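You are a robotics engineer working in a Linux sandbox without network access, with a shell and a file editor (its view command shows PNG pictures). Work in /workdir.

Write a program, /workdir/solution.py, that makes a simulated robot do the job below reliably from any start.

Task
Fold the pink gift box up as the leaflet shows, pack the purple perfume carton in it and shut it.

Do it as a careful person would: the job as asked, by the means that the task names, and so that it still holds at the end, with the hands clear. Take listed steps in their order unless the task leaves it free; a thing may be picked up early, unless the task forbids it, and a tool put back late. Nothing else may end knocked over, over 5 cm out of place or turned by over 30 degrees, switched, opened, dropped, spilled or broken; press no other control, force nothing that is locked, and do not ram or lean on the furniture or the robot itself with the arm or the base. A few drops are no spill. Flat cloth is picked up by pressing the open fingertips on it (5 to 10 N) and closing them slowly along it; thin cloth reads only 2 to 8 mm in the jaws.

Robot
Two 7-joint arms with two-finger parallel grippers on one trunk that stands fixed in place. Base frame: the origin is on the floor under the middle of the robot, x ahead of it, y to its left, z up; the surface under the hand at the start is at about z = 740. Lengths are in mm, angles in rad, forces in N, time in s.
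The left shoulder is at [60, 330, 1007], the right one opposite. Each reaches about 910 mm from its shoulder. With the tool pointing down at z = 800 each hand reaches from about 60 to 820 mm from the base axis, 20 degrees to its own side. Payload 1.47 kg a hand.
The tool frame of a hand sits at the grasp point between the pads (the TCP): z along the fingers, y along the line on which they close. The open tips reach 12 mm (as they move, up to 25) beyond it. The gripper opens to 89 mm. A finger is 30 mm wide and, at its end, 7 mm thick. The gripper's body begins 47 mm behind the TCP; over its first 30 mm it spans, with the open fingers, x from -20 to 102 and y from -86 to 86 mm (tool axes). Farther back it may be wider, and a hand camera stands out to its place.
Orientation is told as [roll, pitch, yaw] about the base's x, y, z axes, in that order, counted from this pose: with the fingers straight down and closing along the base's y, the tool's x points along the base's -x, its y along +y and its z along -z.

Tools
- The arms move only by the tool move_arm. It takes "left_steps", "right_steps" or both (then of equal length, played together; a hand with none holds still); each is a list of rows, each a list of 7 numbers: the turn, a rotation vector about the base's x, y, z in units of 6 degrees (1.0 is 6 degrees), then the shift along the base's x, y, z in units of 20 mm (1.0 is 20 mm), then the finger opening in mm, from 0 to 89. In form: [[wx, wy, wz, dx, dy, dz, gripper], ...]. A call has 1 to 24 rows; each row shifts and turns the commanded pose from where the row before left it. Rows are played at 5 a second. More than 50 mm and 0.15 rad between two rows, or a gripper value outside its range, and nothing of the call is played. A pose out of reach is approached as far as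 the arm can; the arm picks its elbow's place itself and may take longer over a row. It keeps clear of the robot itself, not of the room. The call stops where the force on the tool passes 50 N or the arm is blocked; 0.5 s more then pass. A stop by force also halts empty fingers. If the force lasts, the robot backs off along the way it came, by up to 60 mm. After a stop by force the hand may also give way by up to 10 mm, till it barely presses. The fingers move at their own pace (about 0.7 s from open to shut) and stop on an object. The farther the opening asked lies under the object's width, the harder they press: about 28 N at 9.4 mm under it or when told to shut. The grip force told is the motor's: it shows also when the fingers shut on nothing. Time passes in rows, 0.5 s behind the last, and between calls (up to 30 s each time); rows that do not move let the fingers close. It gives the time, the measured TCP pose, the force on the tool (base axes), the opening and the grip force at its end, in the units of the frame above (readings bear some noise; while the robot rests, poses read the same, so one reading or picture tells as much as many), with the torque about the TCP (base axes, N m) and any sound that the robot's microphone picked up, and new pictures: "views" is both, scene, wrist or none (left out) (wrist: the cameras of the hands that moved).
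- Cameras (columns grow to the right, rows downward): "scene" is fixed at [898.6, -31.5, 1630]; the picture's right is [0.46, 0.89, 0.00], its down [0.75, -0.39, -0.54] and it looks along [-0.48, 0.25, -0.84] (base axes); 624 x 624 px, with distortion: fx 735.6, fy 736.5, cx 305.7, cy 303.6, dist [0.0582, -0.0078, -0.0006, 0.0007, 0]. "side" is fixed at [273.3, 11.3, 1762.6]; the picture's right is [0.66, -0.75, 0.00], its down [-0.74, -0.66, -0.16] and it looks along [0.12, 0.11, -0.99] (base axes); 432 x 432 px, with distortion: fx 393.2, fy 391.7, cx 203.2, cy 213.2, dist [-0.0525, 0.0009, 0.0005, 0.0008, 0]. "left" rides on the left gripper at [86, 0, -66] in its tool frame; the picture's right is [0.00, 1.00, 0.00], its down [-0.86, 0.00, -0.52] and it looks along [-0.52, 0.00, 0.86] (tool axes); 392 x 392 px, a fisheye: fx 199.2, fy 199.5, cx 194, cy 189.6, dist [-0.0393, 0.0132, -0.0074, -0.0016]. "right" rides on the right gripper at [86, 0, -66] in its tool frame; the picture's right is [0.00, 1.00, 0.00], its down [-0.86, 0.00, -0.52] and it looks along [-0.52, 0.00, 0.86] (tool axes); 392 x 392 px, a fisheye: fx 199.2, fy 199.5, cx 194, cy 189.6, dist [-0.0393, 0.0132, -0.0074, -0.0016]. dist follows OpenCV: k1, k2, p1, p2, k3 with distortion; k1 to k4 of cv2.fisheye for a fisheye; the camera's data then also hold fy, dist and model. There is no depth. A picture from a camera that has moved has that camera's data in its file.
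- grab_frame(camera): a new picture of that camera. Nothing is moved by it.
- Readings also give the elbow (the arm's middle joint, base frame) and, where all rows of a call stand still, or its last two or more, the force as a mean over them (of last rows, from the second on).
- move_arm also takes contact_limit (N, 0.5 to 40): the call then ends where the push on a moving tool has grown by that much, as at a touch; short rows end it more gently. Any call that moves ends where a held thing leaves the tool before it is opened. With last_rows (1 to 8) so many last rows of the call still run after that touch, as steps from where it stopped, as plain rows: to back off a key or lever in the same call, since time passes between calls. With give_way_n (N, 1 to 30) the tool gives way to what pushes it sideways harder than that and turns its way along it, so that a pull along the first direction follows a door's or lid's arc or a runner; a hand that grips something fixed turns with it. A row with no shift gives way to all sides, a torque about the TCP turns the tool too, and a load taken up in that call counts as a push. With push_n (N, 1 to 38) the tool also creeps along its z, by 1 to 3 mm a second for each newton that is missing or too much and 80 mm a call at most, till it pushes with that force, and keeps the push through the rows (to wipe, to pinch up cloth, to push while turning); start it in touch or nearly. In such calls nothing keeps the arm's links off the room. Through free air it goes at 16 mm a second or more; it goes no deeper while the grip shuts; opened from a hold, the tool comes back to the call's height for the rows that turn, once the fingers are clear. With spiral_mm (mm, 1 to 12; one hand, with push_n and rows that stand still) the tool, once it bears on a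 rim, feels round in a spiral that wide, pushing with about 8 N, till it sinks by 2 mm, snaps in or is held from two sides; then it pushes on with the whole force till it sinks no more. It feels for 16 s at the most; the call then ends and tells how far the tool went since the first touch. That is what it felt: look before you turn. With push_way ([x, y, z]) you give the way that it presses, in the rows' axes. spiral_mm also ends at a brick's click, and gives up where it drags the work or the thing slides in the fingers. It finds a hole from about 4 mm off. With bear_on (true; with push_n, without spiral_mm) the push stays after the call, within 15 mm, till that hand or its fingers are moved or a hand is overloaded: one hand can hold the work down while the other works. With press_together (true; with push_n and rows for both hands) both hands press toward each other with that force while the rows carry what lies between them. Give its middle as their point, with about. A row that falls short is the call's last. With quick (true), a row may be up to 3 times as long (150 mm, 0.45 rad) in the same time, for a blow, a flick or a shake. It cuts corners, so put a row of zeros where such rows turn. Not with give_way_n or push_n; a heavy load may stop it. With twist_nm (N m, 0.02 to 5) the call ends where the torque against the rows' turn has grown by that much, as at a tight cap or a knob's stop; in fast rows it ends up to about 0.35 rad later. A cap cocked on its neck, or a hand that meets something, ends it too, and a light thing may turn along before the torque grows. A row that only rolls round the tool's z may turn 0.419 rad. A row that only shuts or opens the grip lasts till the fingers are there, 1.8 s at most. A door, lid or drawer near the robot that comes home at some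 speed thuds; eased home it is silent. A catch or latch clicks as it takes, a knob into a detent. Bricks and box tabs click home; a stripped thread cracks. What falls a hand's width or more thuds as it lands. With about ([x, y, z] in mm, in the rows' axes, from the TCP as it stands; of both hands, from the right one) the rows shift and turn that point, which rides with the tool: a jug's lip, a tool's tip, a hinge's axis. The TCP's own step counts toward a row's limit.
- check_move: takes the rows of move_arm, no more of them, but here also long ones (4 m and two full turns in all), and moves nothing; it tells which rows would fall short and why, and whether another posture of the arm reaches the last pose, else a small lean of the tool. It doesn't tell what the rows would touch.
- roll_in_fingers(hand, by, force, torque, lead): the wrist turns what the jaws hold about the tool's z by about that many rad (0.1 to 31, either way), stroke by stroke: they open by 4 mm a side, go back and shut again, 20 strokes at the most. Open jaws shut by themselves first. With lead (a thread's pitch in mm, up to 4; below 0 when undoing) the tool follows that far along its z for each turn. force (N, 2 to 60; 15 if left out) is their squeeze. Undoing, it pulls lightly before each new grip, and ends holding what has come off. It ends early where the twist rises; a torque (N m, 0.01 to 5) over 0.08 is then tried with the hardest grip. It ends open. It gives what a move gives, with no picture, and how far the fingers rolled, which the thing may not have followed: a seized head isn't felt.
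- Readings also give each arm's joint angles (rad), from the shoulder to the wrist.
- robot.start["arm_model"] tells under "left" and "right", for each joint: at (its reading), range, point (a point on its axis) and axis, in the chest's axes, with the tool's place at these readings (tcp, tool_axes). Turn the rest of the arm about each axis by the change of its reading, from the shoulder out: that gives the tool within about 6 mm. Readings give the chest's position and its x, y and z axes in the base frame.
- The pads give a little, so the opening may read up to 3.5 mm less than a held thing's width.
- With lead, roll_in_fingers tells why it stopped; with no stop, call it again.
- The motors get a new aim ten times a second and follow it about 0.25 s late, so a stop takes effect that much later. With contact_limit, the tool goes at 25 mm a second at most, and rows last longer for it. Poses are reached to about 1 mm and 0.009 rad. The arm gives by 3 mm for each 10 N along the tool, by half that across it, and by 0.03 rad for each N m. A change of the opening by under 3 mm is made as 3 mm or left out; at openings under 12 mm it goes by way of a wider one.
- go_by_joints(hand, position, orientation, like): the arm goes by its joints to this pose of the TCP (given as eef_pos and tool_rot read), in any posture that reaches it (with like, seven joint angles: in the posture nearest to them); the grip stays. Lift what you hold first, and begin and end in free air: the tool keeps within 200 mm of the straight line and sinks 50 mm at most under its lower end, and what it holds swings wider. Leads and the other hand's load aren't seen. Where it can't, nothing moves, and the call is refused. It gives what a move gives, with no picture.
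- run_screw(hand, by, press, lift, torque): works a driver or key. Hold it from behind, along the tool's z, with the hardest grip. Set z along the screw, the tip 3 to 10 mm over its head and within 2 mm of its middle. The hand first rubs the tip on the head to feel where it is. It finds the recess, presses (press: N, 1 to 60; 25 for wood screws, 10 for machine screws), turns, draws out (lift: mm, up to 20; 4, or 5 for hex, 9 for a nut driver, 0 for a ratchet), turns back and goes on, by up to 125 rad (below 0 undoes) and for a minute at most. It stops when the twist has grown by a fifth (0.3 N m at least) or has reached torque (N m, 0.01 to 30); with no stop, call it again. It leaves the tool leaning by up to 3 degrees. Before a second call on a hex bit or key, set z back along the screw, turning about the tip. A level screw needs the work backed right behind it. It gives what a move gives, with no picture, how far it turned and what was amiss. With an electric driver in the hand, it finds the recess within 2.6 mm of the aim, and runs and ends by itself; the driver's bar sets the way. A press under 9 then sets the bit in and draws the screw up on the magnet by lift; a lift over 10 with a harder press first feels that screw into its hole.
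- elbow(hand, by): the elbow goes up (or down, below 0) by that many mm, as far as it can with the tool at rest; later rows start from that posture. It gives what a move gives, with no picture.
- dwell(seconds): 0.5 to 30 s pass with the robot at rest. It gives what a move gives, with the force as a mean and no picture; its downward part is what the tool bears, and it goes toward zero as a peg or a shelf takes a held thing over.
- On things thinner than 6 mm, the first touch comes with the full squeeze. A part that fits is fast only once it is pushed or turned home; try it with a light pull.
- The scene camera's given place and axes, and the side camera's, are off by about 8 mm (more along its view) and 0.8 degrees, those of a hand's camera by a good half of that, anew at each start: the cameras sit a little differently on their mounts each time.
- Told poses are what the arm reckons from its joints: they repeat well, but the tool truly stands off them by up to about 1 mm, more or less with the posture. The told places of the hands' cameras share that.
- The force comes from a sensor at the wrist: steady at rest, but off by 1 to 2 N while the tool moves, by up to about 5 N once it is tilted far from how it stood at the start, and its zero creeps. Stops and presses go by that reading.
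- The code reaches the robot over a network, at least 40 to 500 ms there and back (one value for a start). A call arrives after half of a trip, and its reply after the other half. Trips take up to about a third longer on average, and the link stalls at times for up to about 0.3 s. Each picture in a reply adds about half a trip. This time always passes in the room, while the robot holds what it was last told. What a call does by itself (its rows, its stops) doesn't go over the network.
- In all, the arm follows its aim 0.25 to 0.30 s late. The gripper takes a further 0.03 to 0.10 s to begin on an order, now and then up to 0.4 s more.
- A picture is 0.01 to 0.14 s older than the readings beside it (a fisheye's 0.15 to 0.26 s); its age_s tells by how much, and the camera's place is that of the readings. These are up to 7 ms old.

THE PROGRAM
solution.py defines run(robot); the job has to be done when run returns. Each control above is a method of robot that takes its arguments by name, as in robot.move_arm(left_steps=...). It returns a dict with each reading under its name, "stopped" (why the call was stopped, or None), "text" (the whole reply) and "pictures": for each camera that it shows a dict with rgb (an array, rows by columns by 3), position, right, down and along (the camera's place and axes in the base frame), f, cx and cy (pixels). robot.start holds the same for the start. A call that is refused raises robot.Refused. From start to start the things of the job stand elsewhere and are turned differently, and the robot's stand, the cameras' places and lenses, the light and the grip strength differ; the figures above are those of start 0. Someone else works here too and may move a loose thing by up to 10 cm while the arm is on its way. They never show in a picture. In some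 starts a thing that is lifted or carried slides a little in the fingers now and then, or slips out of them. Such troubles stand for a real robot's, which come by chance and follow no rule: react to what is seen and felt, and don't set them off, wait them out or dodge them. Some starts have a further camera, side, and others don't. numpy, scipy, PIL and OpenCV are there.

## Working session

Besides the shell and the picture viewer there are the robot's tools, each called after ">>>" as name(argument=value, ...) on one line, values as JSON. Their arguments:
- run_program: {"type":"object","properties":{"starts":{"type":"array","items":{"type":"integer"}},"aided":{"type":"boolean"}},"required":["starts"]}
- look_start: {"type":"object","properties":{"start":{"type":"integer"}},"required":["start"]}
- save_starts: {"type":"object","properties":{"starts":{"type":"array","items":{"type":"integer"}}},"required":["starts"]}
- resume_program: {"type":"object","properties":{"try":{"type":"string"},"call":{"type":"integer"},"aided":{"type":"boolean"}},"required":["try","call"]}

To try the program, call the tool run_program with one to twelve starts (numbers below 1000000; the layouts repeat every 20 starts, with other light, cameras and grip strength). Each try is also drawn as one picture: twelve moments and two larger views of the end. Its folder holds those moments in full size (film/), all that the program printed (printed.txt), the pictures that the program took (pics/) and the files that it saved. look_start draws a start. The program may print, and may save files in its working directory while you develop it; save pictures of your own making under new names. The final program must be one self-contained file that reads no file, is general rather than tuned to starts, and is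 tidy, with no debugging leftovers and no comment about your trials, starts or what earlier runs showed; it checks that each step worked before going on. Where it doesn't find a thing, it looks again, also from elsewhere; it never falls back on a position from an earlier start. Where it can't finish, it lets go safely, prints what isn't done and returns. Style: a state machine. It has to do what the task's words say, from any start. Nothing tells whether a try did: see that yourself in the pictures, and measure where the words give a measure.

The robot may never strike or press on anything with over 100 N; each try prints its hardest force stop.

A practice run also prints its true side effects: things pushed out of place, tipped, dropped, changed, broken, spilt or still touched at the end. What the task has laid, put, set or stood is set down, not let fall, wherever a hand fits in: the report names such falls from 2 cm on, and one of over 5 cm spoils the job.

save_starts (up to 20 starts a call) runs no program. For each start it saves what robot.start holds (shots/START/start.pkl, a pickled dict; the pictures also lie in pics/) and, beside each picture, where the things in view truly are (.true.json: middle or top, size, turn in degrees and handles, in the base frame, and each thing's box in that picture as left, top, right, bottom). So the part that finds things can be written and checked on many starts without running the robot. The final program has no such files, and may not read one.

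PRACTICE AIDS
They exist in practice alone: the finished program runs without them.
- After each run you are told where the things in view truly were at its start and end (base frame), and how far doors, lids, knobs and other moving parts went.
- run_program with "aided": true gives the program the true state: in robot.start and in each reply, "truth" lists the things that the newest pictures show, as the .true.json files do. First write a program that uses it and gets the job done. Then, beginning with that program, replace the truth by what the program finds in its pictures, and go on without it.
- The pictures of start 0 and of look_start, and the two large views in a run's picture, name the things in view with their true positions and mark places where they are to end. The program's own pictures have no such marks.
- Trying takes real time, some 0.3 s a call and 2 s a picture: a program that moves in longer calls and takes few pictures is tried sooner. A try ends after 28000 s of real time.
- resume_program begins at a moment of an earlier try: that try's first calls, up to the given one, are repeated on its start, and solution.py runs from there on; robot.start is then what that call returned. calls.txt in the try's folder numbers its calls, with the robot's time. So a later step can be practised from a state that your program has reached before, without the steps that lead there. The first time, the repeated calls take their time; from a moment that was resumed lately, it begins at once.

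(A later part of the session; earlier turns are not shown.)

```bash
cd /workdir; cat dev/lib.py
```

```text
import numpy as np, cv2, json
from scipy.spatial.transform import Rotation as Rot
np.set_printoptions(precision=1, suppress=True, linewidth=170)
R0 = np.diag([-1.0, 1.0, -1.0])
HANDS = ("left", "right")
def V(*a): return np.array(a, float)
def unit(v): v = np.asarray(v, float); return v / np.linalg.norm(v)
def rot(axis, deg): return Rot.from_rotvec(unit(axis) * np.radians(deg)).as_matrix()
X, Y, Z = np.eye(3)
def reach(opening):
    """How far the fingertips stand beyond the TCP."""
    dy = opening / 2 + 26.0 - 35.0
    return 59.1 + np.sqrt(55.0 ** 2 - dy ** 2) + 61.0 - 150.0
def frame(z, x):
    z = unit(z); x = unit(np.asarray(x, float) - z * np.dot(x, z))
    return np.column_stack([x, np.cross(z, x), z])

class Rig:
    def __init__(s, robot):
        s.r = robot; s.parts = {}; s.n = 0; s.loose = set()
        s.take(robot.start)
        s.cmd = {h: (s.pos[h].copy(), s.R[h].copy()) for h in HANDS}
        s.grip = {h: float(np.clip(round(s.width[h]), 0, 89)) for h in HANDS}
        for h in HANDS:
            if s.grip[h] < 2: s.grip[h] = 0.0
        s.o = V(0, 0, 740); s.B = np.eye(3)
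    def take(s, rep):
        s.rep = {**getattr(s, "rep", {}), **rep}
        for l in rep.get("text", "").split("\n"):
            if "sound" in l or "click" in l or "thud" in l or "crack" in l: print("   HEARD", l[:120])
        if "left_eef_pos" in rep:
            s.pos = {h: V(*rep[h + "_eef_pos"]) for h in HANDS}
            s.R = {h: Rot.from_euler("xyz", rep[h + "_tool_rot"]).as_matrix() @ R0 for h in HANDS}
            s.F = {h: V(*rep[h + "_ft_force"]) for h in HANDS}
            s.width = {h: rep[h + "_grip_width"] for h in HANDS}
        t = rep.get("truth")
        if t:
            s.truth = t
            things = t["things"] if isinstance(t, dict) and "things" in t else t
            s.fresh = {}
            if isinstance(things, dict):
                things = [x for v in things.values() for x in (v["things"] if isinstance(v, dict) else v)]
            for x in things:
                s.fresh[x["name"].replace("pink gift box ", "")] = x
            s.parts.update(s.fresh)
        return rep
    def box_from_truth(s):
        b = s.parts["pink gift box"]; y = np.radians(b["yaw"])
        s.o = V(b["centre"][0], b["centre"][1], 740.0); s.B = rot(Z, b["yaw"])
    def W(s, p): return s.o + s.B @ V(*p)
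    def L(s, p): return s.B.T @ (V(*p) - s.o)
    def tip(s, h): return s.L(s.pos[h] + s.R[h][:, 2] * reach(s.width[h]))
    def pose(s, tip, z, x, opening, off=(0, 0, 0), floor=1.5):
        """Box-frame fingertip pose -> world TCP pose. off: tool-frame point, from the middle of the tips, that is to be at tip."""
        R = s.B @ frame(z, x)
        mid = s.W(tip) - R @ V(*off)
        low = min((mid + R @ V(a, b * (opening / 2 + w), c))[2] for a in (-15, 15) for b in (-1, 1) for w, c in ((4.5, 0), (10.5, -7), (41, -65))) - 740
        if floor is not None and low < floor: mid = mid + Z * (floor - low)
        return (mid - R[:, 2] * reach(opening), R, opening)
    def play(s, left=None, right=None, mm=45.0, rad=0.14, settle=0, loaded=False, **kw):
        ways = {h: w for h, w in (("left", left), ("right", right)) if w}
        for h in ways:
            if isinstance(ways[h], tuple): ways[h] = [ways[h]]
        n = max(len(w) for w in ways.values())
        cur = {h: (*s.cmd[h], s.grip[h]) for h in ways}
        seq = {h: [] for h in ways}
        for i in range(n):
            nxt = {h: w[min(i, len(w) - 1)] for h, w in ways.items()}
            k = 1
            for h in ways:
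                k = max(k, int(np.ceil(np.linalg.norm(nxt[h][0] - cur[h][0]) / mm)), int(np.ceil(Rot.from_matrix(nxt[h][1] @ cur[h][1].T).magnitude() / rad)))
            for h in ways:
                w = Rot.from_matrix(nxt[h][1] @ cur[h][1].T).as_rotvec()
                for j in range(1, k + 1):
                    seq[h].append((cur[h][0] + (nxt[h][0] - cur[h][0]) * j / k, Rot.from_rotvec(w * j / k).as_matrix() @ cur[h][1], nxt[h][2]))
            cur = nxt
        for h in ways: seq[h] += [seq[h][-1]] * settle
        total = len(next(iter(seq.values())))
        for a in range(0, total, 24):
            args = {}
            for h in ways:
                p, R = s.cmd[h]; rows = []
                for q, Q, g in seq[h][a:a + 24]:
                    rows.append([*map(float, Rot.from_matrix(Q @ R.T).as_rotvec() / np.radians(6)), *map(float, (q - p) / 20), float(g)])
                    p, R = q, Q
                args[h + "_steps"] = rows; s.cmd[h] = (p, R); s.grip[h] = g
            k2 = dict(kw)
            if a + 24 < total: k2.pop("views", None)
            rep = s.take(s.r.move_arm(**args, **k2))
            last = a + 24 >= total or rep["stopped"]
            if last and not rep["stopped"] and "push_n" not in kw and not loaded:
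                for _ in range(4):
                    if all(np.linalg.norm(s.pos[h] - s.cmd[h][0]) < 2.5 for h in ways): break
                    was = dict(s.pos); s.take(s.r.move_arm(**{h + "_steps": [[0] * 6 + [s.grip[h]]] for h in ways}))
                    if all(np.linalg.norm(s.pos[h] - was[h]) < 0.5 for h in ways): break
            for h in ways:
                e = np.linalg.norm(s.pos[h] - s.cmd[h][0]); er = Rot.from_matrix(s.R[h] @ s.cmd[h][1].T).magnitude()
                if last and (e > 4 or er > 0.06) and "push_n" not in kw and not rep["stopped"] and h not in s.loose: print("   OFF", h, round(e, 1), round(er, 3))
                if last and (not loaded or rep["stopped"]): s.cmd[h] = (s.pos[h].copy(), s.R[h].copy())
                (s.loose.add if "push_n" in kw else s.loose.discard)(h)
            if rep["stopped"]:
                print("   STOPPED:", rep["stopped"][:110]); break
        return rep
    def extra(s):
        return " | ".join(l for l in s.rep["text"].split("\n") if not l.startswith(("left_", "right_", "chest", "clock")))[:400]
    def shift(s, h, d, g=None):
        return (s.cmd[h][0] + s.B @ V(*d), s.cmd[h][1], s.grip[h] if g is None else g)
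    def say(s, tag, *hands):
        print(f"{tag:14s} t={s.rep.get('clock', 0):.0f}", *[f"{h[0].upper()} tip{s.tip(h)} F{s.B.T @ s.F[h]} w{s.width[h]:.1f}" for h in (hands or HANDS)])
    def look(s, *cams, tag=""):
        got = {}
        for c in cams or ("scene",):
            try: s.take(s.r.grab_frame(camera=c))
            except s.r.Refused: continue
            got.update(getattr(s, "fresh", {}))
        short = lambda n: "".join(w[0] for w in n.split()).upper() if n != "lid" else "lid"
        b = got.get("pink gift box")
        print("  >", tag, " ".join(f"{short(n)}={x['now']:.0f}" for n, x in sorted(got.items()) if "now" in x and abs(x["now"]) >= 0.5), "box", (s.L(b["centre"]), b["yaw"], b["tilt"]) if b else None)

class Arm:
    def __init__(s, model, chest):
        s.q0 = V(*model["at"]); s.lim = np.array(model["range"]); s.pt = np.array(model["point"]) + chest
        s.ax = np.array([unit(a) for a in model["axis"]]); s.tcp = V(*model["tcp"]) + chest
        u, _, vt = np.linalg.svd(np.array(model["tool_axes"]).T); s.T = u @ vt
    def fk(s, q):
        R = np.eye(3); t = np.zeros(3); pts = []; axs = []
        turns = Rot.from_rotvec(s.ax * (q - s.q0)[:, None]).as_matrix()
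        for i in range(7):
            pts.append(R @ s.pt[i] + t); axs.append(R @ s.ax[i])
            t = t + R @ (s.pt[i] - turns[i] @ s.pt[i]); R = R @ turns[i]
        return R @ s.tcp + t, R @ s.T, np.array(pts), np.array(axs)
    def ik(s, p, R, q, n=60, pull=0.3):
        q = V(*q)
        for i in range(n):
            a, A, pts, axs = s.fk(q)
            e = np.r_[(p - a) / 300, Rot.from_matrix(R @ A.T).as_rotvec()]
            J = np.vstack([np.cross(axs, a - pts).T / 300, axs.T])
            Ji = J.T @ np.linalg.inv(J @ J.T + 1e-3 * np.eye(6))
            up = np.r_[np.cross(axs[:3], pts[3] - pts[:3])[:, 2] / 300, 0, 0, 0, 0]
            want = up * 2 - np.clip(q - (s.lim[:, 1] - 0.4), 0, 9) * 3 + np.clip((s.lim[:, 0] + 0.4) - q, 0, 9) * 3 - V(0, 0, .15, 0, .05, 0, 0) * q
            d = Ji @ e + (np.eye(7) - np.linalg.pinv(J) @ J) @ want * (pull if i < n - 8 else 0)
            q = np.clip(q + d * min(1, 0.4 / (np.abs(d).max() + 1e-9)), s.lim[:, 0] + 0.03, s.lim[:, 1] - 0.03)
        return q, np.linalg.norm(e)
    def best(s, p, R):
        out = []
        az = np.arctan2(p[1] - s.pt[0][1], p[0] - s.pt[0][0]) * s.ax[0][2]
        for q7 in (-2, 0, 2):
            q, e = s.ik(p, R, V(az, 0, 0, 1.4, 0, 1.4, q7))
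            out.append((e * 1000 - s.fk(q)[2][3][2] / 100 + abs(q[6]) * 0.1, q, e))
        return min(out, key=lambda o: o[0])[1:]

def _arms(s):
    if not hasattr(s, "arm"):
        m = s.r.start.get("arm_model") or __import__("pickle").load(open("/workdir/shots/0/start.pkl", "rb"))["arm_model"]
        s.arm = {h: Arm(m[h], V(0, 0, 1007)) for h in HANDS}
    return s.arm
def _jump(s, h, pose):
    p, R, g = pose
    q, e = _arms(s)[h].best(p, R)
    if e > 0.01: print("   IK poor", h, e, np.round(q, 2))
    s.take(s.r.go_by_joints(hand=h, position=[float(v) for v in p], orientation=[float(v) for v in Rot.from_matrix(R @ R0.T).as_euler("xyz")], like=[float(v) for v in q]))
    if s.rep["stopped"]: print("   JUMP STOPPED", s.rep["stopped"])
    s.cmd[h] = (p.copy(), R.copy())
    if g != s.grip[h]: s.play(**{h: pose})
Rig.jump = _jump

_log = open("log.txt", "w")
def print(*a):
    _log.write(" ".join(str(x) for x in a).replace("the force on the tool changed by as much as was asked; the commanded pose now lies on the row's line, as far along as the tool got", "touch") + "\n"); _log.flush()
def _bear(s, h, n=20, **kw):
    s.play(**{h: [s.shift(h, (0, 0, 0))] * 8}, push_n=n, bear_on=True, **kw)
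Rig.bear = _bear
def _go(s, h, pose):
    """Straight move if the joints allow it, else by joints."""
    arm = _arms(s)[h]; q = V(*s.rep[h + "_joint angles"]) if h + "_joint angles" in s.rep else s.q[h]
    goal, e = arm.best(pose[0], pose[1])
    p0, A = s.cmd[h]; w = Rot.from_matrix(pose[1] @ A.T).as_rotvec(); ok = True
    n = 1 + int(np.linalg.norm(w) / 0.3 + np.linalg.norm(pose[0] - p0) / 100)
    for k in range(1, n + 1):
        q, e = arm.ik(p0 + (pose[0] - p0) * k / n, Rot.from_rotvec(w * k / n).as_matrix() @ A, q, n=12, pull=0.1)
        ok &= e < 0.01
    if ok and np.abs(q - goal).max() < 0.6: s.play(**{h: pose})
    else:
        q0 = s.q[h]; n = 1 + int(np.abs(goal - q0).max() / 0.3)
        s.play(**{h: [(p0 + (pose[0] - p0) * k / n, arm.fk(q0 + (goal - q0) * k / n)[1], pose[2]) for k in range(1, n)] + [pose]})
Rig.go = _go
_take = Rig.take
def _take2(s, rep):
    if "left_joint angles" in rep: s.q = {h: V(*rep[h + "_joint angles"]) for h in HANDS}
    return _take(s, rep)
Rig.take = _take2
FINGER = np.array([(4.5, 0), (10.5, -7), (10.5, -40), (-10.5, -40), (-10.5, -7), (-4.5, 0)])
def push_point(theta, tilt, rtip, R=53.0):
    """2D: hinge at the origin, panel flat along -u, turning up toward +u. The tool points along (sin tilt, -cos tilt).
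    Returns where the tip's middle is when the closed fingers touch the outer face."""
    th, t = np.radians(theta), np.radians(tilt)
    e = V(-np.cos(th), np.sin(th)); n = V(np.sin(th), np.cos(th))
    z = V(np.sin(t), -np.cos(t)); y = V(np.cos(t), np.sin(t))
    P = FINGER[:, :1] * y + FINGER[:, 1:] * z
    P = np.vstack([a + (b - a) * np.linspace(0, 1, 60)[:, None] for a, b in zip(P, np.roll(P, -1, 0))])
    ok = P @ e + rtip <= R
    return e * rtip - n * (1.5 + (P @ n)[ok].max())
_trace = open("trace.txt", "w")
_take3 = Rig.take
def _take4(s, rep):
    r = _take3(s, rep)
    if "left_eef_pos" in rep and hasattr(s, "o"):
        _trace.write(f"{rep['clock']:.1f} " + " ".join(f"{h[0]} {s.tip(h)} F{s.B.T @ s.F[h]} q{np.degrees(s.q[h]).round().astype(int)}" for h in HANDS) + (" STOP" if rep.get("stopped") else "") + "\n"); _trace.flush()
    return r
Rig.take = _take4
```

```bash
cd /workdir; cat dev/m.py; cat dev/o.py
```

```text
D = V(0, 0, -1)
def lean(x=0, y=0):
    """Tool direction with the wrist leaning toward +x / +y by these degrees."""
    return unit(V(-np.tan(np.radians(x)), -np.tan(np.radians(y)), -1))
def sd(a): return np.sin(np.radians(a))
def cd(a): return np.cos(np.radians(a))
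SIDE = {"left": -1, "right": 1}
OTHER = {"left": "right", "right": "left"}
def locate(g, tag=""):
    g.look("scene", "left", "right", tag=tag); g.box_from_truth()
def tell(g, h, tag, *names):
    g.take(g.r.grab_frame(camera=h))
    print(f"{tag:10s}", g.tip(h), "F", g.B.T @ g.F[h], "w", g.width[h], [g.fresh.get(n, {}).get("now") for n in names])
def rest(g, h):
    return g.pose((SIDE[h] * 220, -60, 200), D, (0, -1, 0), 0)
def away(g, h, d=(0, 0, 120)):
    g.play(**{h: g.shift(h, d)}); g.go(h, rest(g, h))
def hold(g, h, at, z, x, n=22):
    R = frame(z, x); low = min((R @ V(a, b, 0))[2] for a in (-15, 15) for b in (-4.5, 4.5))
    p = V(at[0], at[1], 3 - low)
    g.go(h, g.pose(p - z * 130, z, x, 0))
    g.play(**{h: g.pose(p + Z * 25, z, x, 0)})
    g.play(**{h: g.pose(p + Z * 3, z, x, 0)}, mm=8, settle=1)
    u = unit((V(60, -330 * SIDE[h], 0) - g.pos[h]) * V(1, 1, 0))
    g.bear(h, n, push_way=[float(v) for v in unit(0.33 * u - Z)]); g.say("hold", h)
def unhold(g, h):
    g.cmd[h] = (g.pos[h].copy(), g.R[h].copy())
    g.play(**{h: [g.shift(h, (0, 0, 12)), g.shift(h, Z * 12 - g.B.T @ g.R[h][:, 2] * 130)]}); g.go(h, rest(g, h))
def pad_pose(g, p, out, tilt, cam, op):
    z = -Z * cd(tilt) - out * sd(tilt); R = frame(z, cam)
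    return g.pose(p, z, cam, op, off=(0, np.sign(R[:, 1] @ out) * op / 2, 0), floor=-1.5)
def peel(g, h, hinge, out, radius, angles, force, cam, op=42, tilt=8):
    hinge = V(*hinge); out = V(*out)
    P = lambda r, z: pad_pose(g, hinge + out * r + Z * (z - 1.5), out, tilt, cam, op)
    g.go(h, P(radius + 6, 90)); g.play(**{h: P(radius + 6, 8)}, settle=2)
    g.play(**{h: P(radius + 6, -0.3)}, mm=4, settle=2)
    g.play(**{h: [g.shift(h, (0, 0, 0))] * 16}, push_n=force + 3, push_way=[float(v) for v in g.B @ -out]); g.say("edge", h)
    e = lambda a: out * cd(a) + Z * sd(a)
    top, rows = angles
    way = [g.shift(h, radius * (e(t) - e(0))) for t in np.r_[np.degrees(V(.7, 1.4, 2.5, 4) / radius), np.linspace(0, top, rows + 1)[2:]]]
    g.play(**{h: way}, push_n=force, push_way=[float(v) for v in g.B @ -e(top / 2)], views="wrist")
    print("peeled", g.tip(h), g.B.T @ g.F[h], [g.fresh.get(n, {}).get("now") for n in ("front wall", "back wall", "lid", h + " outer wall", h + " wall top", h + " inner wall")])
def crease_back(g):
    hold(g, "left", (25, 76), lean(-20, 20), (1, 0, 0), 32)
    peel(g, "right", (30, 54, 1.5), (0, -1, 0), 161.3, (42, 16), 10, (1, 0, 0))
    g.play(right=g.shift("right", (0, -60, -45)), mm=10); away(g, "right", (0, -20, 80))
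    unhold(g, "left")
def back_wall(g, top=140):
    hold(g, "right", (30, -30), lean(30, -40), (1, 0, 0))
    locate(g, "held")
    z = lean(-50, 0); x = (0, -1, 0)
    def P(a, r=115, gap=17): return g.pose((-105, 54 + r * cd(a) + gap * sd(a), 1.5 + r * sd(a) - gap * cd(a)), z, x, 0)
    g.go("left", g.pose((-190, 170, 120), z, x, 0))
    g.play(left=g.pose((-145, 175, 15), z, x, 0), settle=1); g.play(left=[g.pose((-140, 175, 5.5), z, x, 0), g.pose((-105, 175, 5.5), z, x, 0)], mm=10)
    last = 14
    for a in (40, 70, 100, 120, top):
        g.play(left=[P(t) for t in np.linspace(last, a, 5)[1:]], settle=1); last = a
        tell(g, "left", f"back {a}", "back wall", "lid", "left lid wing")
    g.play(left=[P(t) for t in np.linspace(top, 55, 8)[1:]])
    g.play(left=g.shift("left", (-90, 0, 30))); g.go("left", rest(g, "left"))
    unhold(g, "right")
def front_wall(g, top=150):
    hold(g, "left", (0, 12), lean(-35, 12), (0, -1, 0), 32)
    peel(g, "right", (30, -54, 1.5), (0, -1, 0), 53.3, (46, 12), 12, (1, 0, 0))
    g.play(right=g.shift("right", (0, -45, 0)), mm=15); tell(g, "right", "free", "front wall")
    z = lean(0, -40)
    def P(theta, r=42):
        u, w = push_point(theta, 40, r); return g.pose((35, -54 + u, 1.5 + w), z, (1, 0, 0), 0)
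    g.play(right=g.pose((35, -130, 30), z, (1, 0, 0), 0), settle=2)
    g.play(right=g.pose((35, -122, 9), z, (1, 0, 0), 0))
    last = 20
    for a in (60, 100, 130, top):
        g.play(right=[P(t) for t in np.linspace(last, a, 6)[1:]], settle=1); last = a
        tell(g, "right", f"front {a}", "front wall")
    g.play(right=g.shift("right", (0, -50, 70)), mm=20); g.go("right", rest(g, "right"))
    unhold(g, "left")
def ears(g, h, top=135):
    s = SIDE[h]; o = OTHER[h]
    hold(g, o, (-s * 10, 0), lean(-s * 25, 0), (0, -1, 0))
    z = lean(s * 40, 0); x = (0, -1, 0)
    for t in (-1, 1):
        def P(a, r=32, gap=14): return g.pose((s * (90 + r * cd(a) + gap * sd(a)), t * (54 - r * sd(a) + gap * cd(a)), 20), z, x, 0)
        g.go(h, g.pose((s * 190, t * 100, 90), z, x, 0))
        g.play(**{h: [g.pose((s * 150, t * 100, 20), z, x, 0), g.pose((s * 122, t * 98, 20), z, x, 0)]})
        last = 0
        for a in (45, 90, top):
            g.play(**{h: [P(b) for b in np.linspace(last, a, 5)[1:]]}, settle=1); last = a
            tell(g, h, f"ear {a}", h + (" front ear" if t < 0 else " back ear"), "front wall" if t < 0 else "back wall")
        g.play(**{h: g.shift(h, (s * 80, -t * 10, 60))}, mm=20)
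    g.go(h, rest(g, h)); unhold(g, o)

def carton(g):
    c = g.parts["purple perfume carton"]; return V(c["centre"][0], c["centre"][1], 740), c["yaw"]
def down(at, z, yaw, op):
    """World pose: fingertips at height z over the table, camera toward this azimuth."""
    return (V(at[0], at[1], 740 + z + reach(op)), frame(D, (cd(yaw), sd(yaw), 0)), op)
def near(a, b, step=180): return b + (a - b + step / 2) % step - step / 2
def park_carton(g):
    at, yaw = carton(g); yaw = near(yaw, 140); h = "right"
    g.go(h, down(at, 140, yaw, 85)); g.play(right=down(at, 12, yaw, 85), mm=20, settle=1)
    p, R, _ = down(at, 12, yaw, 85); p = p + Z * (reach(50) - reach(85))
    g.play(right=(p, R, 60)); g.play(right=(p, R, 48), settle=3); print("grip", g.width[h], g.rep["right_grasp_force"])
    g.play(right=g.shift(h, (0, 0, 60)), mm=15, settle=3); print("weight", g.F[h])
    to = V(g.o[0] - 10, -265, 0)
    g.play(right=down(to, 72, 180, 48), mm=30); g.play(right=down(to, 17, 180, 48), mm=20)
    g.play(right=down(to, 8, 180, 48), mm=3, contact_limit=4); g.say("set", h)
    g.play(right=g.shift(h, (0, 0, 0), 75), settle=2); g.play(right=g.shift(h, (0, 0, 120)))
    g.go(h, rest(g, h))
def yaw_of(g): return np.degrees(np.arctan2(g.B[1, 0], g.B[0, 0]))
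def drag(g, shift, turn):
    h = "left"; yaw = yaw_of(g); at = g.o.copy()
    az = min((yaw - 90, yaw + 90), key=lambda a: abs(near(a + turn / 2, -100, 360) + 100))
    g.go(h, down(at, 90, az, 89)); g.play(left=down(at, 7, az, 89), settle=1)
    g.play(left=[g.shift(h, (0, 0, 0))] * 6, push_n=12); g.say("press", h)
    p0, R0_ = g.cmd[h]
    legs = max(1, int(np.ceil(abs(turn) / 9)))
    way = [(p0 + shift * k / legs + Y * (0 if k == legs else 20 * (-1) ** (k + 1)), rot(Z, turn * k / legs) @ R0_, 89) for k in range(1, legs + 1)]
    for i in range(0, legs, 4):
        g.play(left=[(V(p[0], p[1], g.pos[h][2]), R, o) for p, R, o in way[i:i + 4]], mm=8, push_n=12); g.say("slid", h)
    g.play(left=g.shift(h, (0, 0, 10))); g.play(left=g.shift(h, (0, 0, 100)))
def square(g, to):
    for i in range(5):
        turn = near(-90 - yaw_of(g), 0, 360); shift = V(to[0] - g.o[0], to[1] - g.o[1], 0)
        print("square", g.o, yaw_of(g))
        if abs(turn) < 8 and np.linalg.norm(shift) < 15: break
        drag(g, shift * 1.2, np.clip(turn * 2, -100, 100)); locate(g)
    g.go("left", rest(g, "left"))

def fork(g, s, x, z, op, tilt=0):
    u = V(s * cd(tilt), 0, -sd(tilt))
    return g.pose(V(s * x, 0, z) + u * op / 2, lean(s * tilt, 0), (0, -1, 0), op)
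SWEEP = ((95, 70.6), (89, 67.7), (85.5, 64.4), (79, 61.6), (72, 57.8), (71, 53.7), (71, 48.7), (71.7, 43))
def roll_in(g, h):
    s = SIDE[h]; F = lambda *a: fork(g, s, *a)
    g.go(h, F(240, 130, 0, 0)); g.play(**{h: [F(185, 100, 0, 8), F(175, 55, 0, 10)]}, settle=1)
    g.play(**{h: [F(152, 55, 0, 10), F(128, 66, 0, 8), F(108, 70, 0, 4)]}, mm=8)
    g.play(**{h: [F(x, z, 0) for x, z in SWEEP]}, mm=2.5, settle=1, loaded=True); chain(g, h, "swept")
    g.play(**{h: [F(72, 52, 0), F(76, 64, 0)]}, mm=5, settle=1)
    g.play(**{h: [F(77, 64, op) for op in (15, 30, 45, 60)]}, settle=2)
    g.play(**{h: F(77, 64, 60, 25)}, settle=1); chain(g, h, "tilt")
    for a, b in (((77, 64, 60, 25), (62, 63, 37, 25)), ((62, 63, 37, 25), (56, 42, 41, 10)), ((56, 42, 41, 10), (56, 25, 41, 0)), ((56, 25, 41, 0), (64, 13, 32, 0))):
        g.play(**{h: [F(x, z, float(round(o)), t) for x, z, o, t in np.linspace(a, b, 7)[1:]]}, settle=2, loaded=True); chain(g, h, f"{b}")
    unhold(g, OTHER[h])
    for op, z in ((24, 10), (15, 10), (0, 10)):
        g.play(**{h: [F(min(96 - op, 89.75 - op / 2), z, op)] * 2}, settle=3, loaded=True); chain(g, h, f"pinch {op}")
    if g.width[h] > 11: return
    g.play(**{h: F(89.75 - 15, 10, 30)}, settle=3)
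    g.play(**{h: F(89.75 - 15, 75, 30)}); chain(g, h, "let go")
    g.play(**{h: F(88, 75, 0)}, settle=2); g.play(**{h: F(88, 62, 0)}, settle=1)
    for n in (10, 20, 28):
        press(g, h, 0.25 * own(g, h) - Z, n, 8); chain(g, h, f"top {n}")
    g.play(**{h: F(88, 120, 0)}); g.go(h, rest(g, h))
def side(g, h):
    hold_far(g, OTHER[h]); locate(g)
    seat_ears(g, h)
    if not any(peel3(g, h, SIDE[h], (0, -1, 0)) for _ in range(3)): return
    steer(g, h)
    if g.parts[h + " outer wall"]["now"] > 30: roll_in(g, h)
    locate(g, "side")
def lift_side(g, h):
    s = SIDE[h]; P = lambda x, z, y=-37: g.pose((s * x, y, z), lean(0, -50), (s, 0, 0), 0)
    g.play(**{h: g.shift(h, (s * 20, 0, 60))}); g.go(h, P(215, 70, -80)); g.play(**{h: P(198, 14, -62)}, settle=2)
    g.play(**{h: [P(198, 6, -60), P(198, 6, -46), P(196, 12)]}, mm=6, settle=1); chain(g, h, "under")
    g.play(**{h: [P(192, 22), P(178, 38), P(157, 52)]}, mm=8, settle=1); chain(g, h, "half")
    g.play(**{h: [P(127, 72), P(108, 76), P(98, 76)]}, mm=8, settle=1, loaded=True); chain(g, h, "up")
    g.play(**{h: [P(127, 72), P(170, 55), P(200, 70, -60), P(230, 130, -60)]}, mm=15); chain(g, h, "free")
def side(g, h, seat=True):
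    hold_far(g, OTHER[h]); locate(g)
    if seat: seat_ears(g, h)
    if not any(peel3(g, h, SIDE[h], (0, 1, 0)) for _ in range(3)): return
    lift_side(g, h)
    if g.parts[h + " outer wall"]["now"] > 30: roll_in(g, h)
    locate(g, "side")
def steer(g, h):
    s = SIDE[h]
    def pad(x, z, phi, op):
        n = V(-s * sd(phi), 0, cd(phi)); d = V(-s * cd(phi), 0, -sd(phi))
        return g.pose(V(s * x, -18, z) + n * op / 2 - d * 3.9, d * cd(15) + Y * sd(15), Y, op)
    def K(a, phi, op=8, r=24, off=4):
        return pad(93.2 + 59 * cd(a) + r * cd(phi) + off * sd(phi), 1.5 + 59 * sd(a) + r * sd(phi) - off * cd(phi), phi, op)
    g.play(**{h: pad(222, 25, 50, 42)}, settle=2)
    g.play(**{h: [pad(212, 6, 50, 42), pad(188, 6, 50, 42)]}, mm=8)
    g.play(**{h: K(10, 52, 42, off=1.5)}, mm=6); chain(g, h, "under")
    g.play(**{h: [K(10, 52, op, off=min(4, 1.5 + (42 - op) / 12)) for op in (34, 26, 18, 12, 8)]}, settle=2)
    for a0, a1 in ((10, 40), (40, 70), (70, 96)):
        g.play(**{h: [K(a, np.interp(a, (10, 50, 96), (52, 70, 88)), r=np.interp(a, (10, 96), (24, 29))) for a in np.linspace(a0, a1, 6)[1:]]}, settle=1, loaded=True); chain(g, h, f"steer {a1}")
    g.play(**{h: [K(a, np.interp(a, (50, 96), (76, 88)), r=30) for a in np.linspace(96, 50, 7)[1:]]})
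    g.play(**{h: K(50, 76, 30, r=30, off=15)}, settle=2); g.play(**{h: [K(50, 76, 30, r=75, off=15), pad(250, 130, 90, 30)]}); chain(g, h, "free")
def side(g, h, seat=True):
    hold_far(g, OTHER[h]); locate(g)
    if seat: seat_ears(g, h)
    if not any(peel3(g, h, SIDE[h], (0, 1, 0)) for _ in range(3)): return
    steer(g, h)
    if g.parts[h + " outer wall"]["now"] > 30: roll_in(g, h)
    locate(g, "side")
```

```bash
cd /workdir; cat dev/n.py; cat dev/p.py
```

```text
TIP = np.array([(a, b, c) for a in (-15, 15) for b, c in ((-4.5, 0), (4.5, 0), (-10.5, -7), (10.5, -7))])
def touch(g, p, n, z, x):
    """Closed fingers just touching the plane through p with normal n, at p."""
    C = TIP @ frame(z, x).T; d = C @ n
    return g.pose(V(*p) - n * d.min(), z, x, 0)
def raise_lid(g):
    hold(g, "right", (10, -5), lean(30, -35), (1, 0, 0), 25)
    locate(g, "held")
    z = lean(-50, 0); x = (0, -1, 0)
    def P(a, r=172, gap=17): return g.pose((-62, 54 + r * cd(a) + gap * sd(a), 1.5 + r * sd(a) - gap * cd(a)), z, x, 0)
    g.go("left", g.pose((-160, 228, 120), z, x, 0))
    g.play(left=g.pose((-112, 228, 15), z, x, 0), settle=1); g.play(left=[g.pose((-105, 228, 6), z, x, 0), g.pose((-72, 228, 6), z, x, 0), P(13)], mm=10)
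    last = 13
    for a in (40, 75, 118):
        g.play(left=[P(t) for t in np.linspace(last, a, 7)[1:]], settle=1); last = a
        tell(g, "left", f"back {a}", "back wall", "lid", "left lid wing", "tuck")
    g.play(left=[P(t) for t in np.linspace(115, 40, 8)[1:]])
    g.play(left=g.shift("left", (-90, 0, 30))); unhold(g, "right")
def corner(g, a, op, back=0, cam=-1, gam=40):
    e = V(0, cd(a), sd(a)); z = X * cd(gam) - e * sd(gam)
    return g.pose(V(-62, 54, 1.5) + e * 146 - z * back, z, cam * (X * sd(gam) + e * cd(gam)), op)
def press(g, h, way, n=28, rows=16, drift=(0, 0, 0)):
    g.play(**{h: [g.shift(h, V(*drift) * k / rows) for k in range(1, rows + 1)]}, push_n=n, push_way=[float(v) for v in unit(way)])
def own(g, h): return unit((V(60, -330 * SIDE[h], 0) - g.pos[h]) * V(1, 1, 0))
def deepen(g, to=(500, 140)):
    a = g.parts["back wall"]["now"]
    g.go("left", corner(g, a, 60, 70)); g.play(left=corner(g, a, 60, 4), mm=20, settle=1)
    g.play(left=corner(g, a, 0), settle=4); g.say("pinch", "left")
    g.play(left=[corner(g, t, 0) for t in np.linspace(a, 88, 6)[1:]])
    g.o = g.o + Z * 4; g.play(left=corner(g, 88, 0))
    g.o = V(*to, 744); g.B = rot(Z, -90); g.play(left=corner(g, 88, 0), mm=12, rad=0.06)
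    g.o = g.o - Z * 4; g.play(left=corner(g, 88, 0), settle=1); g.look("scene", "right", tag="moved")
    g.play(left=[corner(g, t, 0) for t in np.linspace(88, 140, 9)[1:]], settle=2, loaded=True); g.look("scene", "right", tag="140"); print(g.q["left"] * 57.3)
    z = lean(5, 12); x = (1, 0, 0)
    def Q(a, gap=0, r=48):
        n = V(0, sd(a), -cd(a)); return touch(g, V(30, 51 + r * cd(a), 1.5 + r * sd(a)) + (1.5 + gap) * n, n, z, x)
    g.go("right", g.pose((50, 50, 130), z, x, 0)); g.play(right=Q(137, 10)); g.play(right=[Q(137), Q(142), Q(146)], settle=1, loaded=True); g.look("scene", "right", tag="taken"); g.say("")
    g.play(left=corner(g, 154, 54, 2), settle=2)
    g.play(right=[Q(150), Q(154), Q(158)], settle=1, loaded=True); g.look("scene", "right", tag="158"); g.say("")
    press(g, "right", 0.2 * own(g, "right") - Z, drift=(0, -7, 0)); g.look("scene", "right", tag="pressed"); g.say("")
    g.play(right=[Q(155), Q(146)], loaded=True); g.play(left=corner(g, 145, 54)); g.play(left=corner(g, 145, 0), settle=3); g.say("repinched")
    g.play(right=[Q(135, 10), g.pose((90, 60, 150), z, x, 0)]); g.play(right=g.pose((260, 0, 220), D, x, 0))
    g.play(left=[corner(g, t, 0) for t in np.linspace(143, 90, 9)[1:]], settle=2); g.look("scene", "left", "right", tag="upright")
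def front_wall(g, top=156):
    a = 90; tip_back = 30
    z = lean(0, -52)
    g.go("right", g.pose((40, -150, 40), z, (1, 0, 0), 0))
    g.play(left=[corner(g, b, 0) for b in np.linspace(a, a - tip_back, 7)[1:]], settle=2); g.look("scene", "right", "left", tag="tipped"); g.say("tipped")
    print({k: (g.L(v["centre"]), v.get("tilt")) for k, v in g.parts.items() if k in ("front wall", "pink gift box")})
    g.play(right=g.pose((40, -125, 9), z, (1, 0, 0), 0), settle=1); g.play(right=g.pose((40, -88, 6.5), z, (1, 0, 0), 0), mm=10)
    g.play(left=[corner(g, b, 0) for b in np.linspace(a - tip_back, a - 12, 4)[1:]], settle=1)
    g.play(left=corner(g, a - 12, 50, 2), settle=3); g.play(left=corner(g, a - 12, 50, 75)); g.look("scene", "right", tag="laid")
    g.box_from_truth(); zz = lean(-25, -6); xx = (0, -1, 0)
    g.play(left=g.shift("left", (-30, -100, 20), 0)); g.go("left", g.pose((-70, -15, 150), zz, xx, 0)); g.play(left=g.pose((-26, 10, 38), zz, xx, 0), settle=1)
    g.play(left=g.pose((-26, 24, 6.5), zz, xx, 0), mm=4, settle=1)
    u = unit((V(60, 330, 0) - g.pos["left"]) * V(1, 1, 0))
    g.bear("left", 24, push_way=[float(v) for v in unit(0.33 * u - Z)]); g.say("hold"); g.look("scene", "right", tag="pressed"); g.box_from_truth()
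    def P(theta, r=42):
        tilt = np.interp(theta, (30, 70), (52, 40))
        u, w = push_point(theta, tilt, np.interp(theta, (30, 70), (33, r))); return g.pose((40, -54 + u, 1.5 + w), lean(0, -tilt), (1, 0, 0), 0)
    last = 35
    for a in (70, 100, 130, top):
        g.play(right=[P(t) for t in np.linspace(last, a, 6)[1:]], settle=1, loaded=True); last = a
        tell(g, "right", f"front {a}", "front wall")
    press(g, "right", 0.2 * own(g, "right") - Z, drift=(0, 6, 0)); tell(g, "right", f"pressed", "front wall", "right front ear")
    g.play(right=[P(t) for t in np.linspace(top, 70, 6)[1:]] + [g.pose((60, -150, 90), lean(0, -40), (1, 0, 0), 0)]); g.go("right", rest(g, "right"))
    unhold(g, "left")
def ear_pose(s, t, phi, wall=88, r=33, v=16, gap=0):
    up = V(0, t * cd(wall), sd(wall)); inw = V(0, -t * sd(wall), cd(wall))
    e = X * s * cd(phi) + inw * sd(phi); n = X * s * sd(phi) - inw * cd(phi)
    if t < 0: z = lean(s * np.interp(phi, (-60, -20, 30, 90), (25, 42, 42, 35)), np.interp(phi, (-60, 0, 60, 150), (-14, -8, -6, 2)))
    else: z = lean(s * np.interp(phi, (-60, -20, 30, 80, 130), (38, 45, 50, 50, 35)), np.interp(phi, (-60, 0, 50, 90, 150), (20, 10, 0, -10, -17)))
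    x = V(0, -1, 0)
    C = TIP @ frame(z, x).T
    p = V(s * 90, t * 54, 1.5) + up * v + e * r + n * (1.5 + gap - (C @ n).min())
    return p, z, x
def fold_ears(g, h, top=168, first=-60):
    s = SIDE[h]
    for t in (1, -1):
        P = lambda phi, **k: g.pose(*ear_pose(s, t, phi, **k), 0)
        p, z, x = ear_pose(s, t, first, gap=10)
        g.go(h, g.pose(p + V(s * 110, t * 10, 70), z, x, 0)); g.play(**{h: [g.pose(p + V(s * 10, t * 15, 50), z, x, 0), P(first, gap=10)]}, mm=25)
        last = first
        for a in (0, 45, 100, top) if first < 0 else (100, top):
            g.play(**{h: [P(b) for b in np.linspace(last, a, 5)[1:]]}, settle=1); last = a
            if a in (0, top): tell(g, h, f"ear {a}", h + (" front ear" if t < 0 else " back ear"), "front wall" if t < 0 else "back wall")
        g.play(**{h: [P(b) for b in (140, 120, 100, 80)] + [g.pose(ear_pose(s, t, 80)[0] + V(s * 60, 0, 55), *ear_pose(s, t, 80)[1:], 0)]})
    g.go(h, rest(g, h))
def hold_in(g, h, n=22):
    s = SIDE[h]; hold(g, h, (s * 12, -3), lean(s * 15, 0), (0, -1, 0), n)
def hold_far(g, h, n=22):
    s = SIDE[h]; hold(g, h, (s * 42, -3), lean(s * 22, 0), (s, 0, 0), n)
def chain(g, h, tag):
    got = {}
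    for c in (h, OTHER[h], "scene"):
        g.take(g.r.grab_frame(camera=c)); got.update(g.fresh)
    v = lambda n: got.get(n, {}).get("now")
    print(f"{tag:9s}", g.tip(h), "F", g.B.T @ g.F[h], "w", g.width[h], "ABC", [v(h + n) for n in (" outer wall", " wall top", " inner wall")], "ears", v(h + " front ear"), v(h + " back ear"), "walls", v("front wall"), v("back wall"), g.L(got["pink gift box"]["centre"]) if "pink gift box" in got else None)
def peel3(g, h, s, cam, force=7, op=42, tilt=8):
    out = X * s; P = lambda x, z: pad_pose(g, V(s * x, 0, z), out, tilt, cam, op)
    pad = lambda: g.L(g.pos[h] + g.R[h] @ V(0, np.sign((g.B.T @ g.R[h])[:, 1] @ out) * g.width[h] / 2, reach(g.width[h])))
    g.go(h, P(213, 60)); g.play(**{h: P(212, 8)}, settle=2); f0 = g.F[h].copy()
    g.play(**{h: P(212, -0.3)}, mm=4, settle=2, loaded=True)
    g.play(**{h: [g.shift(h, (0, 0, 0))] * 16}, push_n=force, push_way=[float(v) for v in g.B @ -out]); print("p1", pad(), g.B.T @ g.F[h])
    e = lambda a: out * cd(a) + Z * sd(a); last = 0
    for a, rows, f in ((6, 4, 7), (20, 4, 8), (40, 5, 9), (60, 5, 9)):
        way = [g.shift(h, 55 * (e(t) - e(last))) for t in np.linspace(last, a, rows + 1)[1:]]
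        g.play(**{h: way}, push_n=f, push_way=[float(v) for v in g.B @ -e((a + last) / 2)]); last = a
        pass
        if np.linalg.norm(g.F[h] - f0) < 2: break
    g.play(**{h: [g.shift(h, out * 20 + Z * 2), g.shift(h, out * 50 - Z * 5)]}, mm=12); chain(g, h, "peeled")
    return last >= 40
def steer(g, h):
    s = SIDE[h]; cam = (0, -1, 0)
    def pad(x, z, phi, op):
        n = V(-s * sd(phi), 0, cd(phi))
        return g.pose(V(s * x, 0, z) + n * op / 2, (-s * cd(phi), 0, -sd(phi)), cam, op)
    def K(a, phi, op=8, r=24, off=4):
        return pad(93.2 + 59 * cd(a) + r * cd(phi) + off * sd(phi), 1.5 + 59 * sd(a) + r * sd(phi) - off * cd(phi), phi, op)
    g.play(**{h: g.shift(h, (s * 20, 0, 70))}); g.go(h, pad(260, 110, 50, 42)); g.play(**{h: pad(222, 25, 50, 42)}, settle=2)
    g.play(**{h: [pad(212, 6, 50, 42), pad(188, 6, 50, 42)]}, mm=8)
    g.play(**{h: K(10, 52, 42, off=1.5)}, mm=6)
    g.play(**{h: [K(10, 52, op, off=min(4, 1.5 + (42 - op) / 12)) for op in (34, 26, 18, 12, 8)]}, settle=2)
    for a0, a1 in ((10, 40), (40, 70), (70, 96)):
        g.play(**{h: [K(a, np.interp(a, (10, 96), (52, 103)), r=np.interp(a, (10, 96), (24, 29))) for a in np.linspace(a0, a1, 6)[1:]]}, settle=1, loaded=True); pass
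    g.play(**{h: [K(a, np.interp(a, (50, 96), (80, 103)), r=30) for a in np.linspace(96, 50, 7)[1:]]})
    g.play(**{h: K(50, 80, 30, r=30, off=15)}, settle=2); g.play(**{h: K(50, 80, 30, r=75, off=15)}); chain(g, h, "free")
def roll_in(g, h):
    s = SIDE[h]; cam = (0, -1, 0)
    P = lambda x, z, tilt: g.pose((s * x, 0, z), lean(s * tilt, 0), cam, 0)
    g.play(**{h: [P(200, 120, 20), P(185, 55, 22)]}, settle=1)
    g.play(**{h: [P(158, 55, 22), P(130, 66, 14)]}, mm=8); chain(g, h, "r1")
    g.play(**{h: [P(108, 74, 6), P(95, 80, 0)]}, mm=8, settle=1); chain(g, h, "up")
    F = lambda x, z, op: g.pose((s * (x + op / 2), 0, z), D, cam, op)
    g.play(**{h: [F(91, 80, op) for op in (14, 14, 24, 24, 34, 34, 44, 44)]}, settle=1); chain(g, h, "open")
    def Q(b):
        r = np.interp(b, (25, 75), (22, 37))
        e = V(-sd(b), cd(b)); n = V(cd(b), sd(b)); c = V(np.interp(b, (0, 90, 180), (93.2, 89, 86.3)), np.interp(b, (0, 90, 180), (61.5, 58, 54.6)))
        p = c + e * r + 1.5 * n
        low = min(V(*k) @ n for k in ((0, 0), (-4.5, 0), (-10.5, 7)))
        return p - n * low
    last = 25
    for b in (60, 90, 120, 145):
        way = []
        for t in np.linspace(last, b, 6)[1:]:
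            x, z = Q(t); way.append(F(x, z, float(min(44, round(97 - x))) if t > 100 else 44))
        g.play(**{h: way}, settle=1, loaded=b > 80); last = b; chain(g, h, f"over {b}")
    unhold(g, OTHER[h])
    for op, z in ((22, 22), (15, 22), (0, 22)):
        g.play(**{h: [F(min(96 - op, 89.75 - op / 2), z, op)] * 2}, settle=3, loaded=True); chain(g, h, f"pinch {op}")
    for z in (16, 10, 4):
        g.play(**{h: F(89.75, z, 0)}, mm=1.5, settle=2, loaded=True); chain(g, h, f"down {z}")
    g.play(**{h: F(89.75 - 13, 12, 26)}, settle=3); chain(g, h, "let go")
    g.play(**{h: F(89.75 - 40, 15, 80)}, settle=3); chain(g, h, "wide")
    g.play(**{h: g.shift(h, (0, 0, 100))}); g.go(h, rest(g, h))
def seat_ears(g, h):
    s = SIDE[h]; P = lambda z, op: g.pose((s * 92, 0, z), lean(s * 10, 0), (s, 0, 0), op)
    g.go(h, P(110, 80)); g.play(**{h: P(64, 80)}, settle=1)
    g.play(**{h: P(51, 80)}, mm=4, settle=2, loaded=True); chain(g, h, "seat")
    g.play(**{h: [P(z, op) for z, op in zip(np.linspace(51, 47.5, 7), range(76, 51, -4))]}, settle=2, loaded=True); chain(g, h, "drawn")
    g.play(**{h: [P(70, 52), P(120, 52)]}, mm=15); chain(g, h, "seated")

def clamp(g, h):
    s = SIDE[h]; z = lean(s * 15, 0); x = (s, 0, 0); p = V(s * 28, -54, 32)
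    g.go(h, g.pose(p - z * 110, z, x, 30)); g.play(**{h: g.pose(p - z * 35, z, x, 30)}); g.play(**{h: g.pose(p, z, x, 30)}, mm=15, settle=1)
    g.play(**{h: g.pose(p, z, x, 0)}, settle=4); g.say("clamp", h)
def unclamp(g, h):
    g.play(**{h: g.shift(h, (0, 0, 0), 30)}, settle=2)
    g.play(**{h: g.shift(h, -g.B.T @ g.R[h][:, 2] * 110)}); g.go(h, rest(g, h))
def wing_pose(s, w, lid=5, r=31, v=48, gap=0):
    up = V(0, sd(lid), cd(lid)); inw = V(0, -cd(lid), sd(lid))
    e = X * s * cd(w) + inw * sd(w); n = X * s * sd(w) - inw * cd(w)
    z = lean(s * np.interp(w, (0, 90, 180), (60, 60, 52)), np.interp(w, (0, 60, 120, 180), (20, 0, -28, -42)))
    x = V(s, 0, 0); C = TIP @ frame(z, x).T
    return V(s * 82, 54, 54.5) + up * v + e * r + n * (1.5 + gap - (C @ n).min()), z, x
def state(g, h, tag, *names):
    got = {}
    for c in (h, OTHER[h], "scene"):
        g.take(g.r.grab_frame(camera=c)); got.update(g.fresh)
    b = got.get("pink gift box")
    print(f"{tag:9s}", g.tip(h), "F", g.B.T @ g.F[h], "other", g.B.T @ g.F[OTHER[h]], [got.get(n, {}).get("now") for n in names], *((g.L(b["centre"]), b["yaw"], b["tilt"]) if b else ()))
def fold_wing(g, h, back=22):
    s = SIDE[h]; lid = -g.parts["lid"]["now"]
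    clamp(g, OTHER[h])
    P = lambda w, l, **k: g.pose(*wing_pose(s, w, l, **k), 0)
    p, z, x = wing_pose(s, 0, lid, gap=10)
    g.go(h, g.pose(p + V(s * 110, 0, 50), z, x, 0)); g.play(**{h: [g.pose(p + V(s * 45, 0, 0), z, x, 0), P(0, lid, gap=10)]}, mm=25)
    last = (0, lid)
    for nxt in ((30, lid), (90, lid), (150, lid + 5), (180, lid + 12), (180, max(back, lid + 18))):
        g.play(**{h: [P(w, l) for w, l in np.linspace(last, nxt, 7)[1:]]}, settle=1, loaded=True); last = nxt
        state(g, h, f"{nxt}", h + " lid wing", "lid", "back wall")
    l = last[1]
    g.play(**{h: [P(180, (l + lid) / 2 + 5)] + [P(w, (l + lid) / 2) for w in (160, 140, 120, 100, 80, 60)] + [P(60, (l + lid) / 2, gap=50)]})
    state(g, h, "free", h + " lid wing", "lid", "back wall")
    g.play(**{h: g.shift(h, (s * 60, -30, 60))}); g.go(h, rest(g, h)); unclamp(g, OTHER[h])
def tuck_pose(g, h, back, t, op, r=12):
    s = SIDE[h]; hinge = V(s * 25, 54 + 104.6 * sd(back), 54.5 + 104.6 * cd(back)); e = V(0, -sd(t - back), cd(t - back))
    return g.pose(hinge + e * r, -e, (s, 0, 0), op)
def fold_tuck(g, h):
    back = -g.parts["lid"]["now"]; T = lambda *a, **k: tuck_pose(g, h, *a, **k)
    g.go(h, T(back, 0, 60, 90)); g.play(**{h: T(back, 0, 60, 16)}, mm=20, settle=1); g.play(**{h: T(back, 0, 0)}, settle=4)
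    state(g, h, f"pinch {g.width[h]}", "tuck flap", "lid", "back wall")
    last = (back, 0)
    for nxt in ((35, 35), (62, 70), (62, 112)):
        g.play(**{h: [T(b, t, 0) for b, t in np.linspace(last, nxt, 8)[1:]]}, settle=1, loaded=True); last = nxt
        state(g, h, f"{nxt}", "tuck flap", "lid", "back wall")
    g.play(**{h: [T(b, t, 0) for b, t in np.linspace(last, (33, 60), 8)[1:]]}, settle=1)
    g.play(**{h: T(33, 60, 40, 15)}, settle=3); g.play(**{h: T(33, 60, 40, 90)}); state(g, h, "free", "tuck flap", "lid", "back wall")
    g.go(h, rest(g, h))
def pack(g):
    at, yaw = carton(g); yaw = near(yaw, 70); h = "right"
    g.go(h, down(at, 140, yaw, 85)); g.play(right=down(at, 18, yaw, 85), mm=20, settle=1)
    p, R, _ = down(at, 18, yaw, 50)
    g.play(right=(p, R, 60)); g.play(right=(p, R, 48), settle=3); print("grip", g.width[h], g.rep["right_grasp_force"])
    g.play(right=g.shift(h, (0, 0, 20)), mm=10, settle=2); print("weight", g.F[h])
    P = lambda x, y, z: g.pose((x, y, z), D, (-1, 0, 0), 48)
    g.play(right=[P(230, -30, 40), P(190, -30, 90), P(0, -25, 90), P(0, -6, 85)], mm=25, settle=1); state(g, h, "over", "lid")
    g.play(right=P(0, -6, 28), mm=10, settle=1); state(g, h, "low", "lid")
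    g.play(right=P(0, -6, 17), mm=3, contact_limit=4); state(g, h, "set", "lid")
    g.play(right=g.shift(h, (0, 0, 0), 60), settle=2); state(g, h, "open", "lid")
    g.play(right=[g.shift(h, (0, 0, 50)), g.shift(h, (0, -30, 130))]); g.go(h, rest(g, h)); locate(g, "packed"); print(g.L(g.parts["purple perfume carton"]["centre"]))
def fold_tuck(g, h):
    back = -g.parts["lid"]["now"]; T = lambda *a, **k: tuck_pose(g, h, *a, **k)
    g.go(h, T(back, 0, 60, 75)); g.play(**{h: T(back, 0, 60, 16)}, mm=20, settle=1); g.play(**{h: T(back, 0, 0)}, settle=4)
    state(g, h, f"pinch {g.width[h]}", "tuck flap", "lid", "back wall")
    last = (back, 0)
    for nxt in ((35, 35), (60, 70), (60, 92)):
        g.play(**{h: [T(b, t, 0) for b, t in np.linspace(last, nxt, 8)[1:]]}, settle=1, loaded=True); last = nxt
        state(g, h, f"{nxt}", "tuck flap", "lid", "back wall")
    g.play(**{h: [T(b, t, 0) for b, t in np.linspace(last, (29, 46), 8)[1:]]}, settle=1)
    g.play(**{h: T(29, 46, 40, 15)}, settle=3); g.play(**{h: T(29, 46, 40, 80)}); state(g, h, "free", "tuck flap", "lid", "back wall")
    g.go(h, rest(g, h))
def hold_wall(g, h, n=25):
    s = SIDE[h]; z = lean(s * 45, 0); x = (0, 1, 0)
    P = lambda up: g.pose((s * 91.5, -5, 56 + up), z, x, 0, off=frame(z, x).T @ (V(s * cd(45), 0, -sd(45)) * 4.5))
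    g.go(h, g.pose((s * 190, -5, 150), z, x, 0)); g.play(**{h: P(15)}); g.play(**{h: P(3)}, mm=5, settle=1)
    g.bear(h, n, push_way=[float(v) for v in unit(0.33 * own(g, h) - Z)]); g.say("hold", h)
def on_lid(phi, d, off=1.5):
    return V(54 - (104.6 - d) * sd(phi) + off * cd(phi), 54.5 + (104.6 - d) * cd(phi) + off * sd(phi))
def on_tuck(phi, t, r):
    return on_lid(phi, 0, 0) + r * V(-sd(phi + t), cd(phi + t)) + 1.5 * V(cd(phi + t), sd(phi + t))
def shut(g, h):
    s = SIDE[h]
    def rear(b, gam, op):
        m = b - op / 2 * V(cd(gam), sd(gam))
        return g.pose((-s * 15, *m), V(0, sd(gam), -cd(gam)) * cd(6) - X * s * sd(6), (s, 0, 0), op, off=(15, 0, 0))
    def vee(phi, t, r=27, d=38):
        b = on_lid(phi, d); u = b - on_tuck(phi, t, r)
        return rear(b, np.degrees(np.arctan2(u[1], u[0])), float(round(np.linalg.norm(u))))
    S = lambda tag: state(g, h, tag, "lid", "tuck flap", "left lid wing", "right lid wing", "front wall")
    phi = g.parts["lid"]["now"]; b = on_lid(phi, 5, 18)
    g.go(h, rear(b + V(0, 70), -8, 89)); g.play(**{h: rear(b, -8, 89)}, mm=20, settle=1); S("behind")
    for a0, a1 in ((phi, 30), (30, 66)):
        g.play(**{h: [rear(on_lid(a, np.interp(a, (-20, 10, 40), (5, 22, 38))), np.interp(a, (20, 57), (-8, -17)), 89) for a in np.linspace(a0, a1, 10)[1:]]}, settle=1); S(f"lid {a1}")
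    z = lean(45, 10); x = (0, 1, 0); Bp = lambda d: touch(g, V(18, 53.5, 40) + d, Y, z, x)
    g.go("right", Bp(V(130, 20, 70))); g.play(right=Bp(V(0, 14, 0)), mm=25); g.play(right=Bp(V(0, 0, 0)), mm=4, settle=1); g.say("bumper")
    g.play(**{h: [rear(on_lid(66, 38), -17, op) for op in (80, 71, 61)]}, settle=2); S("narrow")
    def more(pose, d): return (pose[0] + g.B @ Y * d, pose[1], pose[2])
    for a0, a1 in (((66, 40, 0), (58, 75, 2)), ((58, 75, 2), (54, 114, 4))):
        g.play(**{h: [more(vee(a, t), d) for a, t, d in np.linspace(a0, a1, 7)[1:]]}, settle=2, loaded=True); S(f"tuck {a1}"); g.say("")
    g.play(**{h: [more(vee(a, t), 4) for a, t in np.linspace((54, 114), (73, 112), 8)[1:]]}, settle=1, loaded=True); S("entered")
    g.play(**{h: [rear(on_lid(72, 38), gam, float(round(op))) for gam, op in np.linspace((24, 43), (15, 70), 6)[1:]]}, settle=2, loaded=True); S("opened")
    g.play(**{h: [rear(on_lid(a, 38), gam, 70) for a, gam in np.linspace((72, 15), (86, 8), 6)[1:]]}, settle=1, loaded=True); S("86")
    g.play(**{h: [rear(on_lid(a, 38), 8, 70) for a in (88, 90, 92, 94)]}, settle=2, loaded=True); S("94")
    g.play(right=[Bp(V(0, 14, 0)), Bp(V(130, 20, 70))]); g.go("right", rest(g, "right"))
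    g.play(**{h: [rear(on_lid(a, 38), 8, 70) for a in np.linspace(90, 50, 12)]}, settle=2); S("released")
    g.play(**{h: g.shift(h, (s * 30, 0, 70))}); g.go(h, rest(g, h))
```

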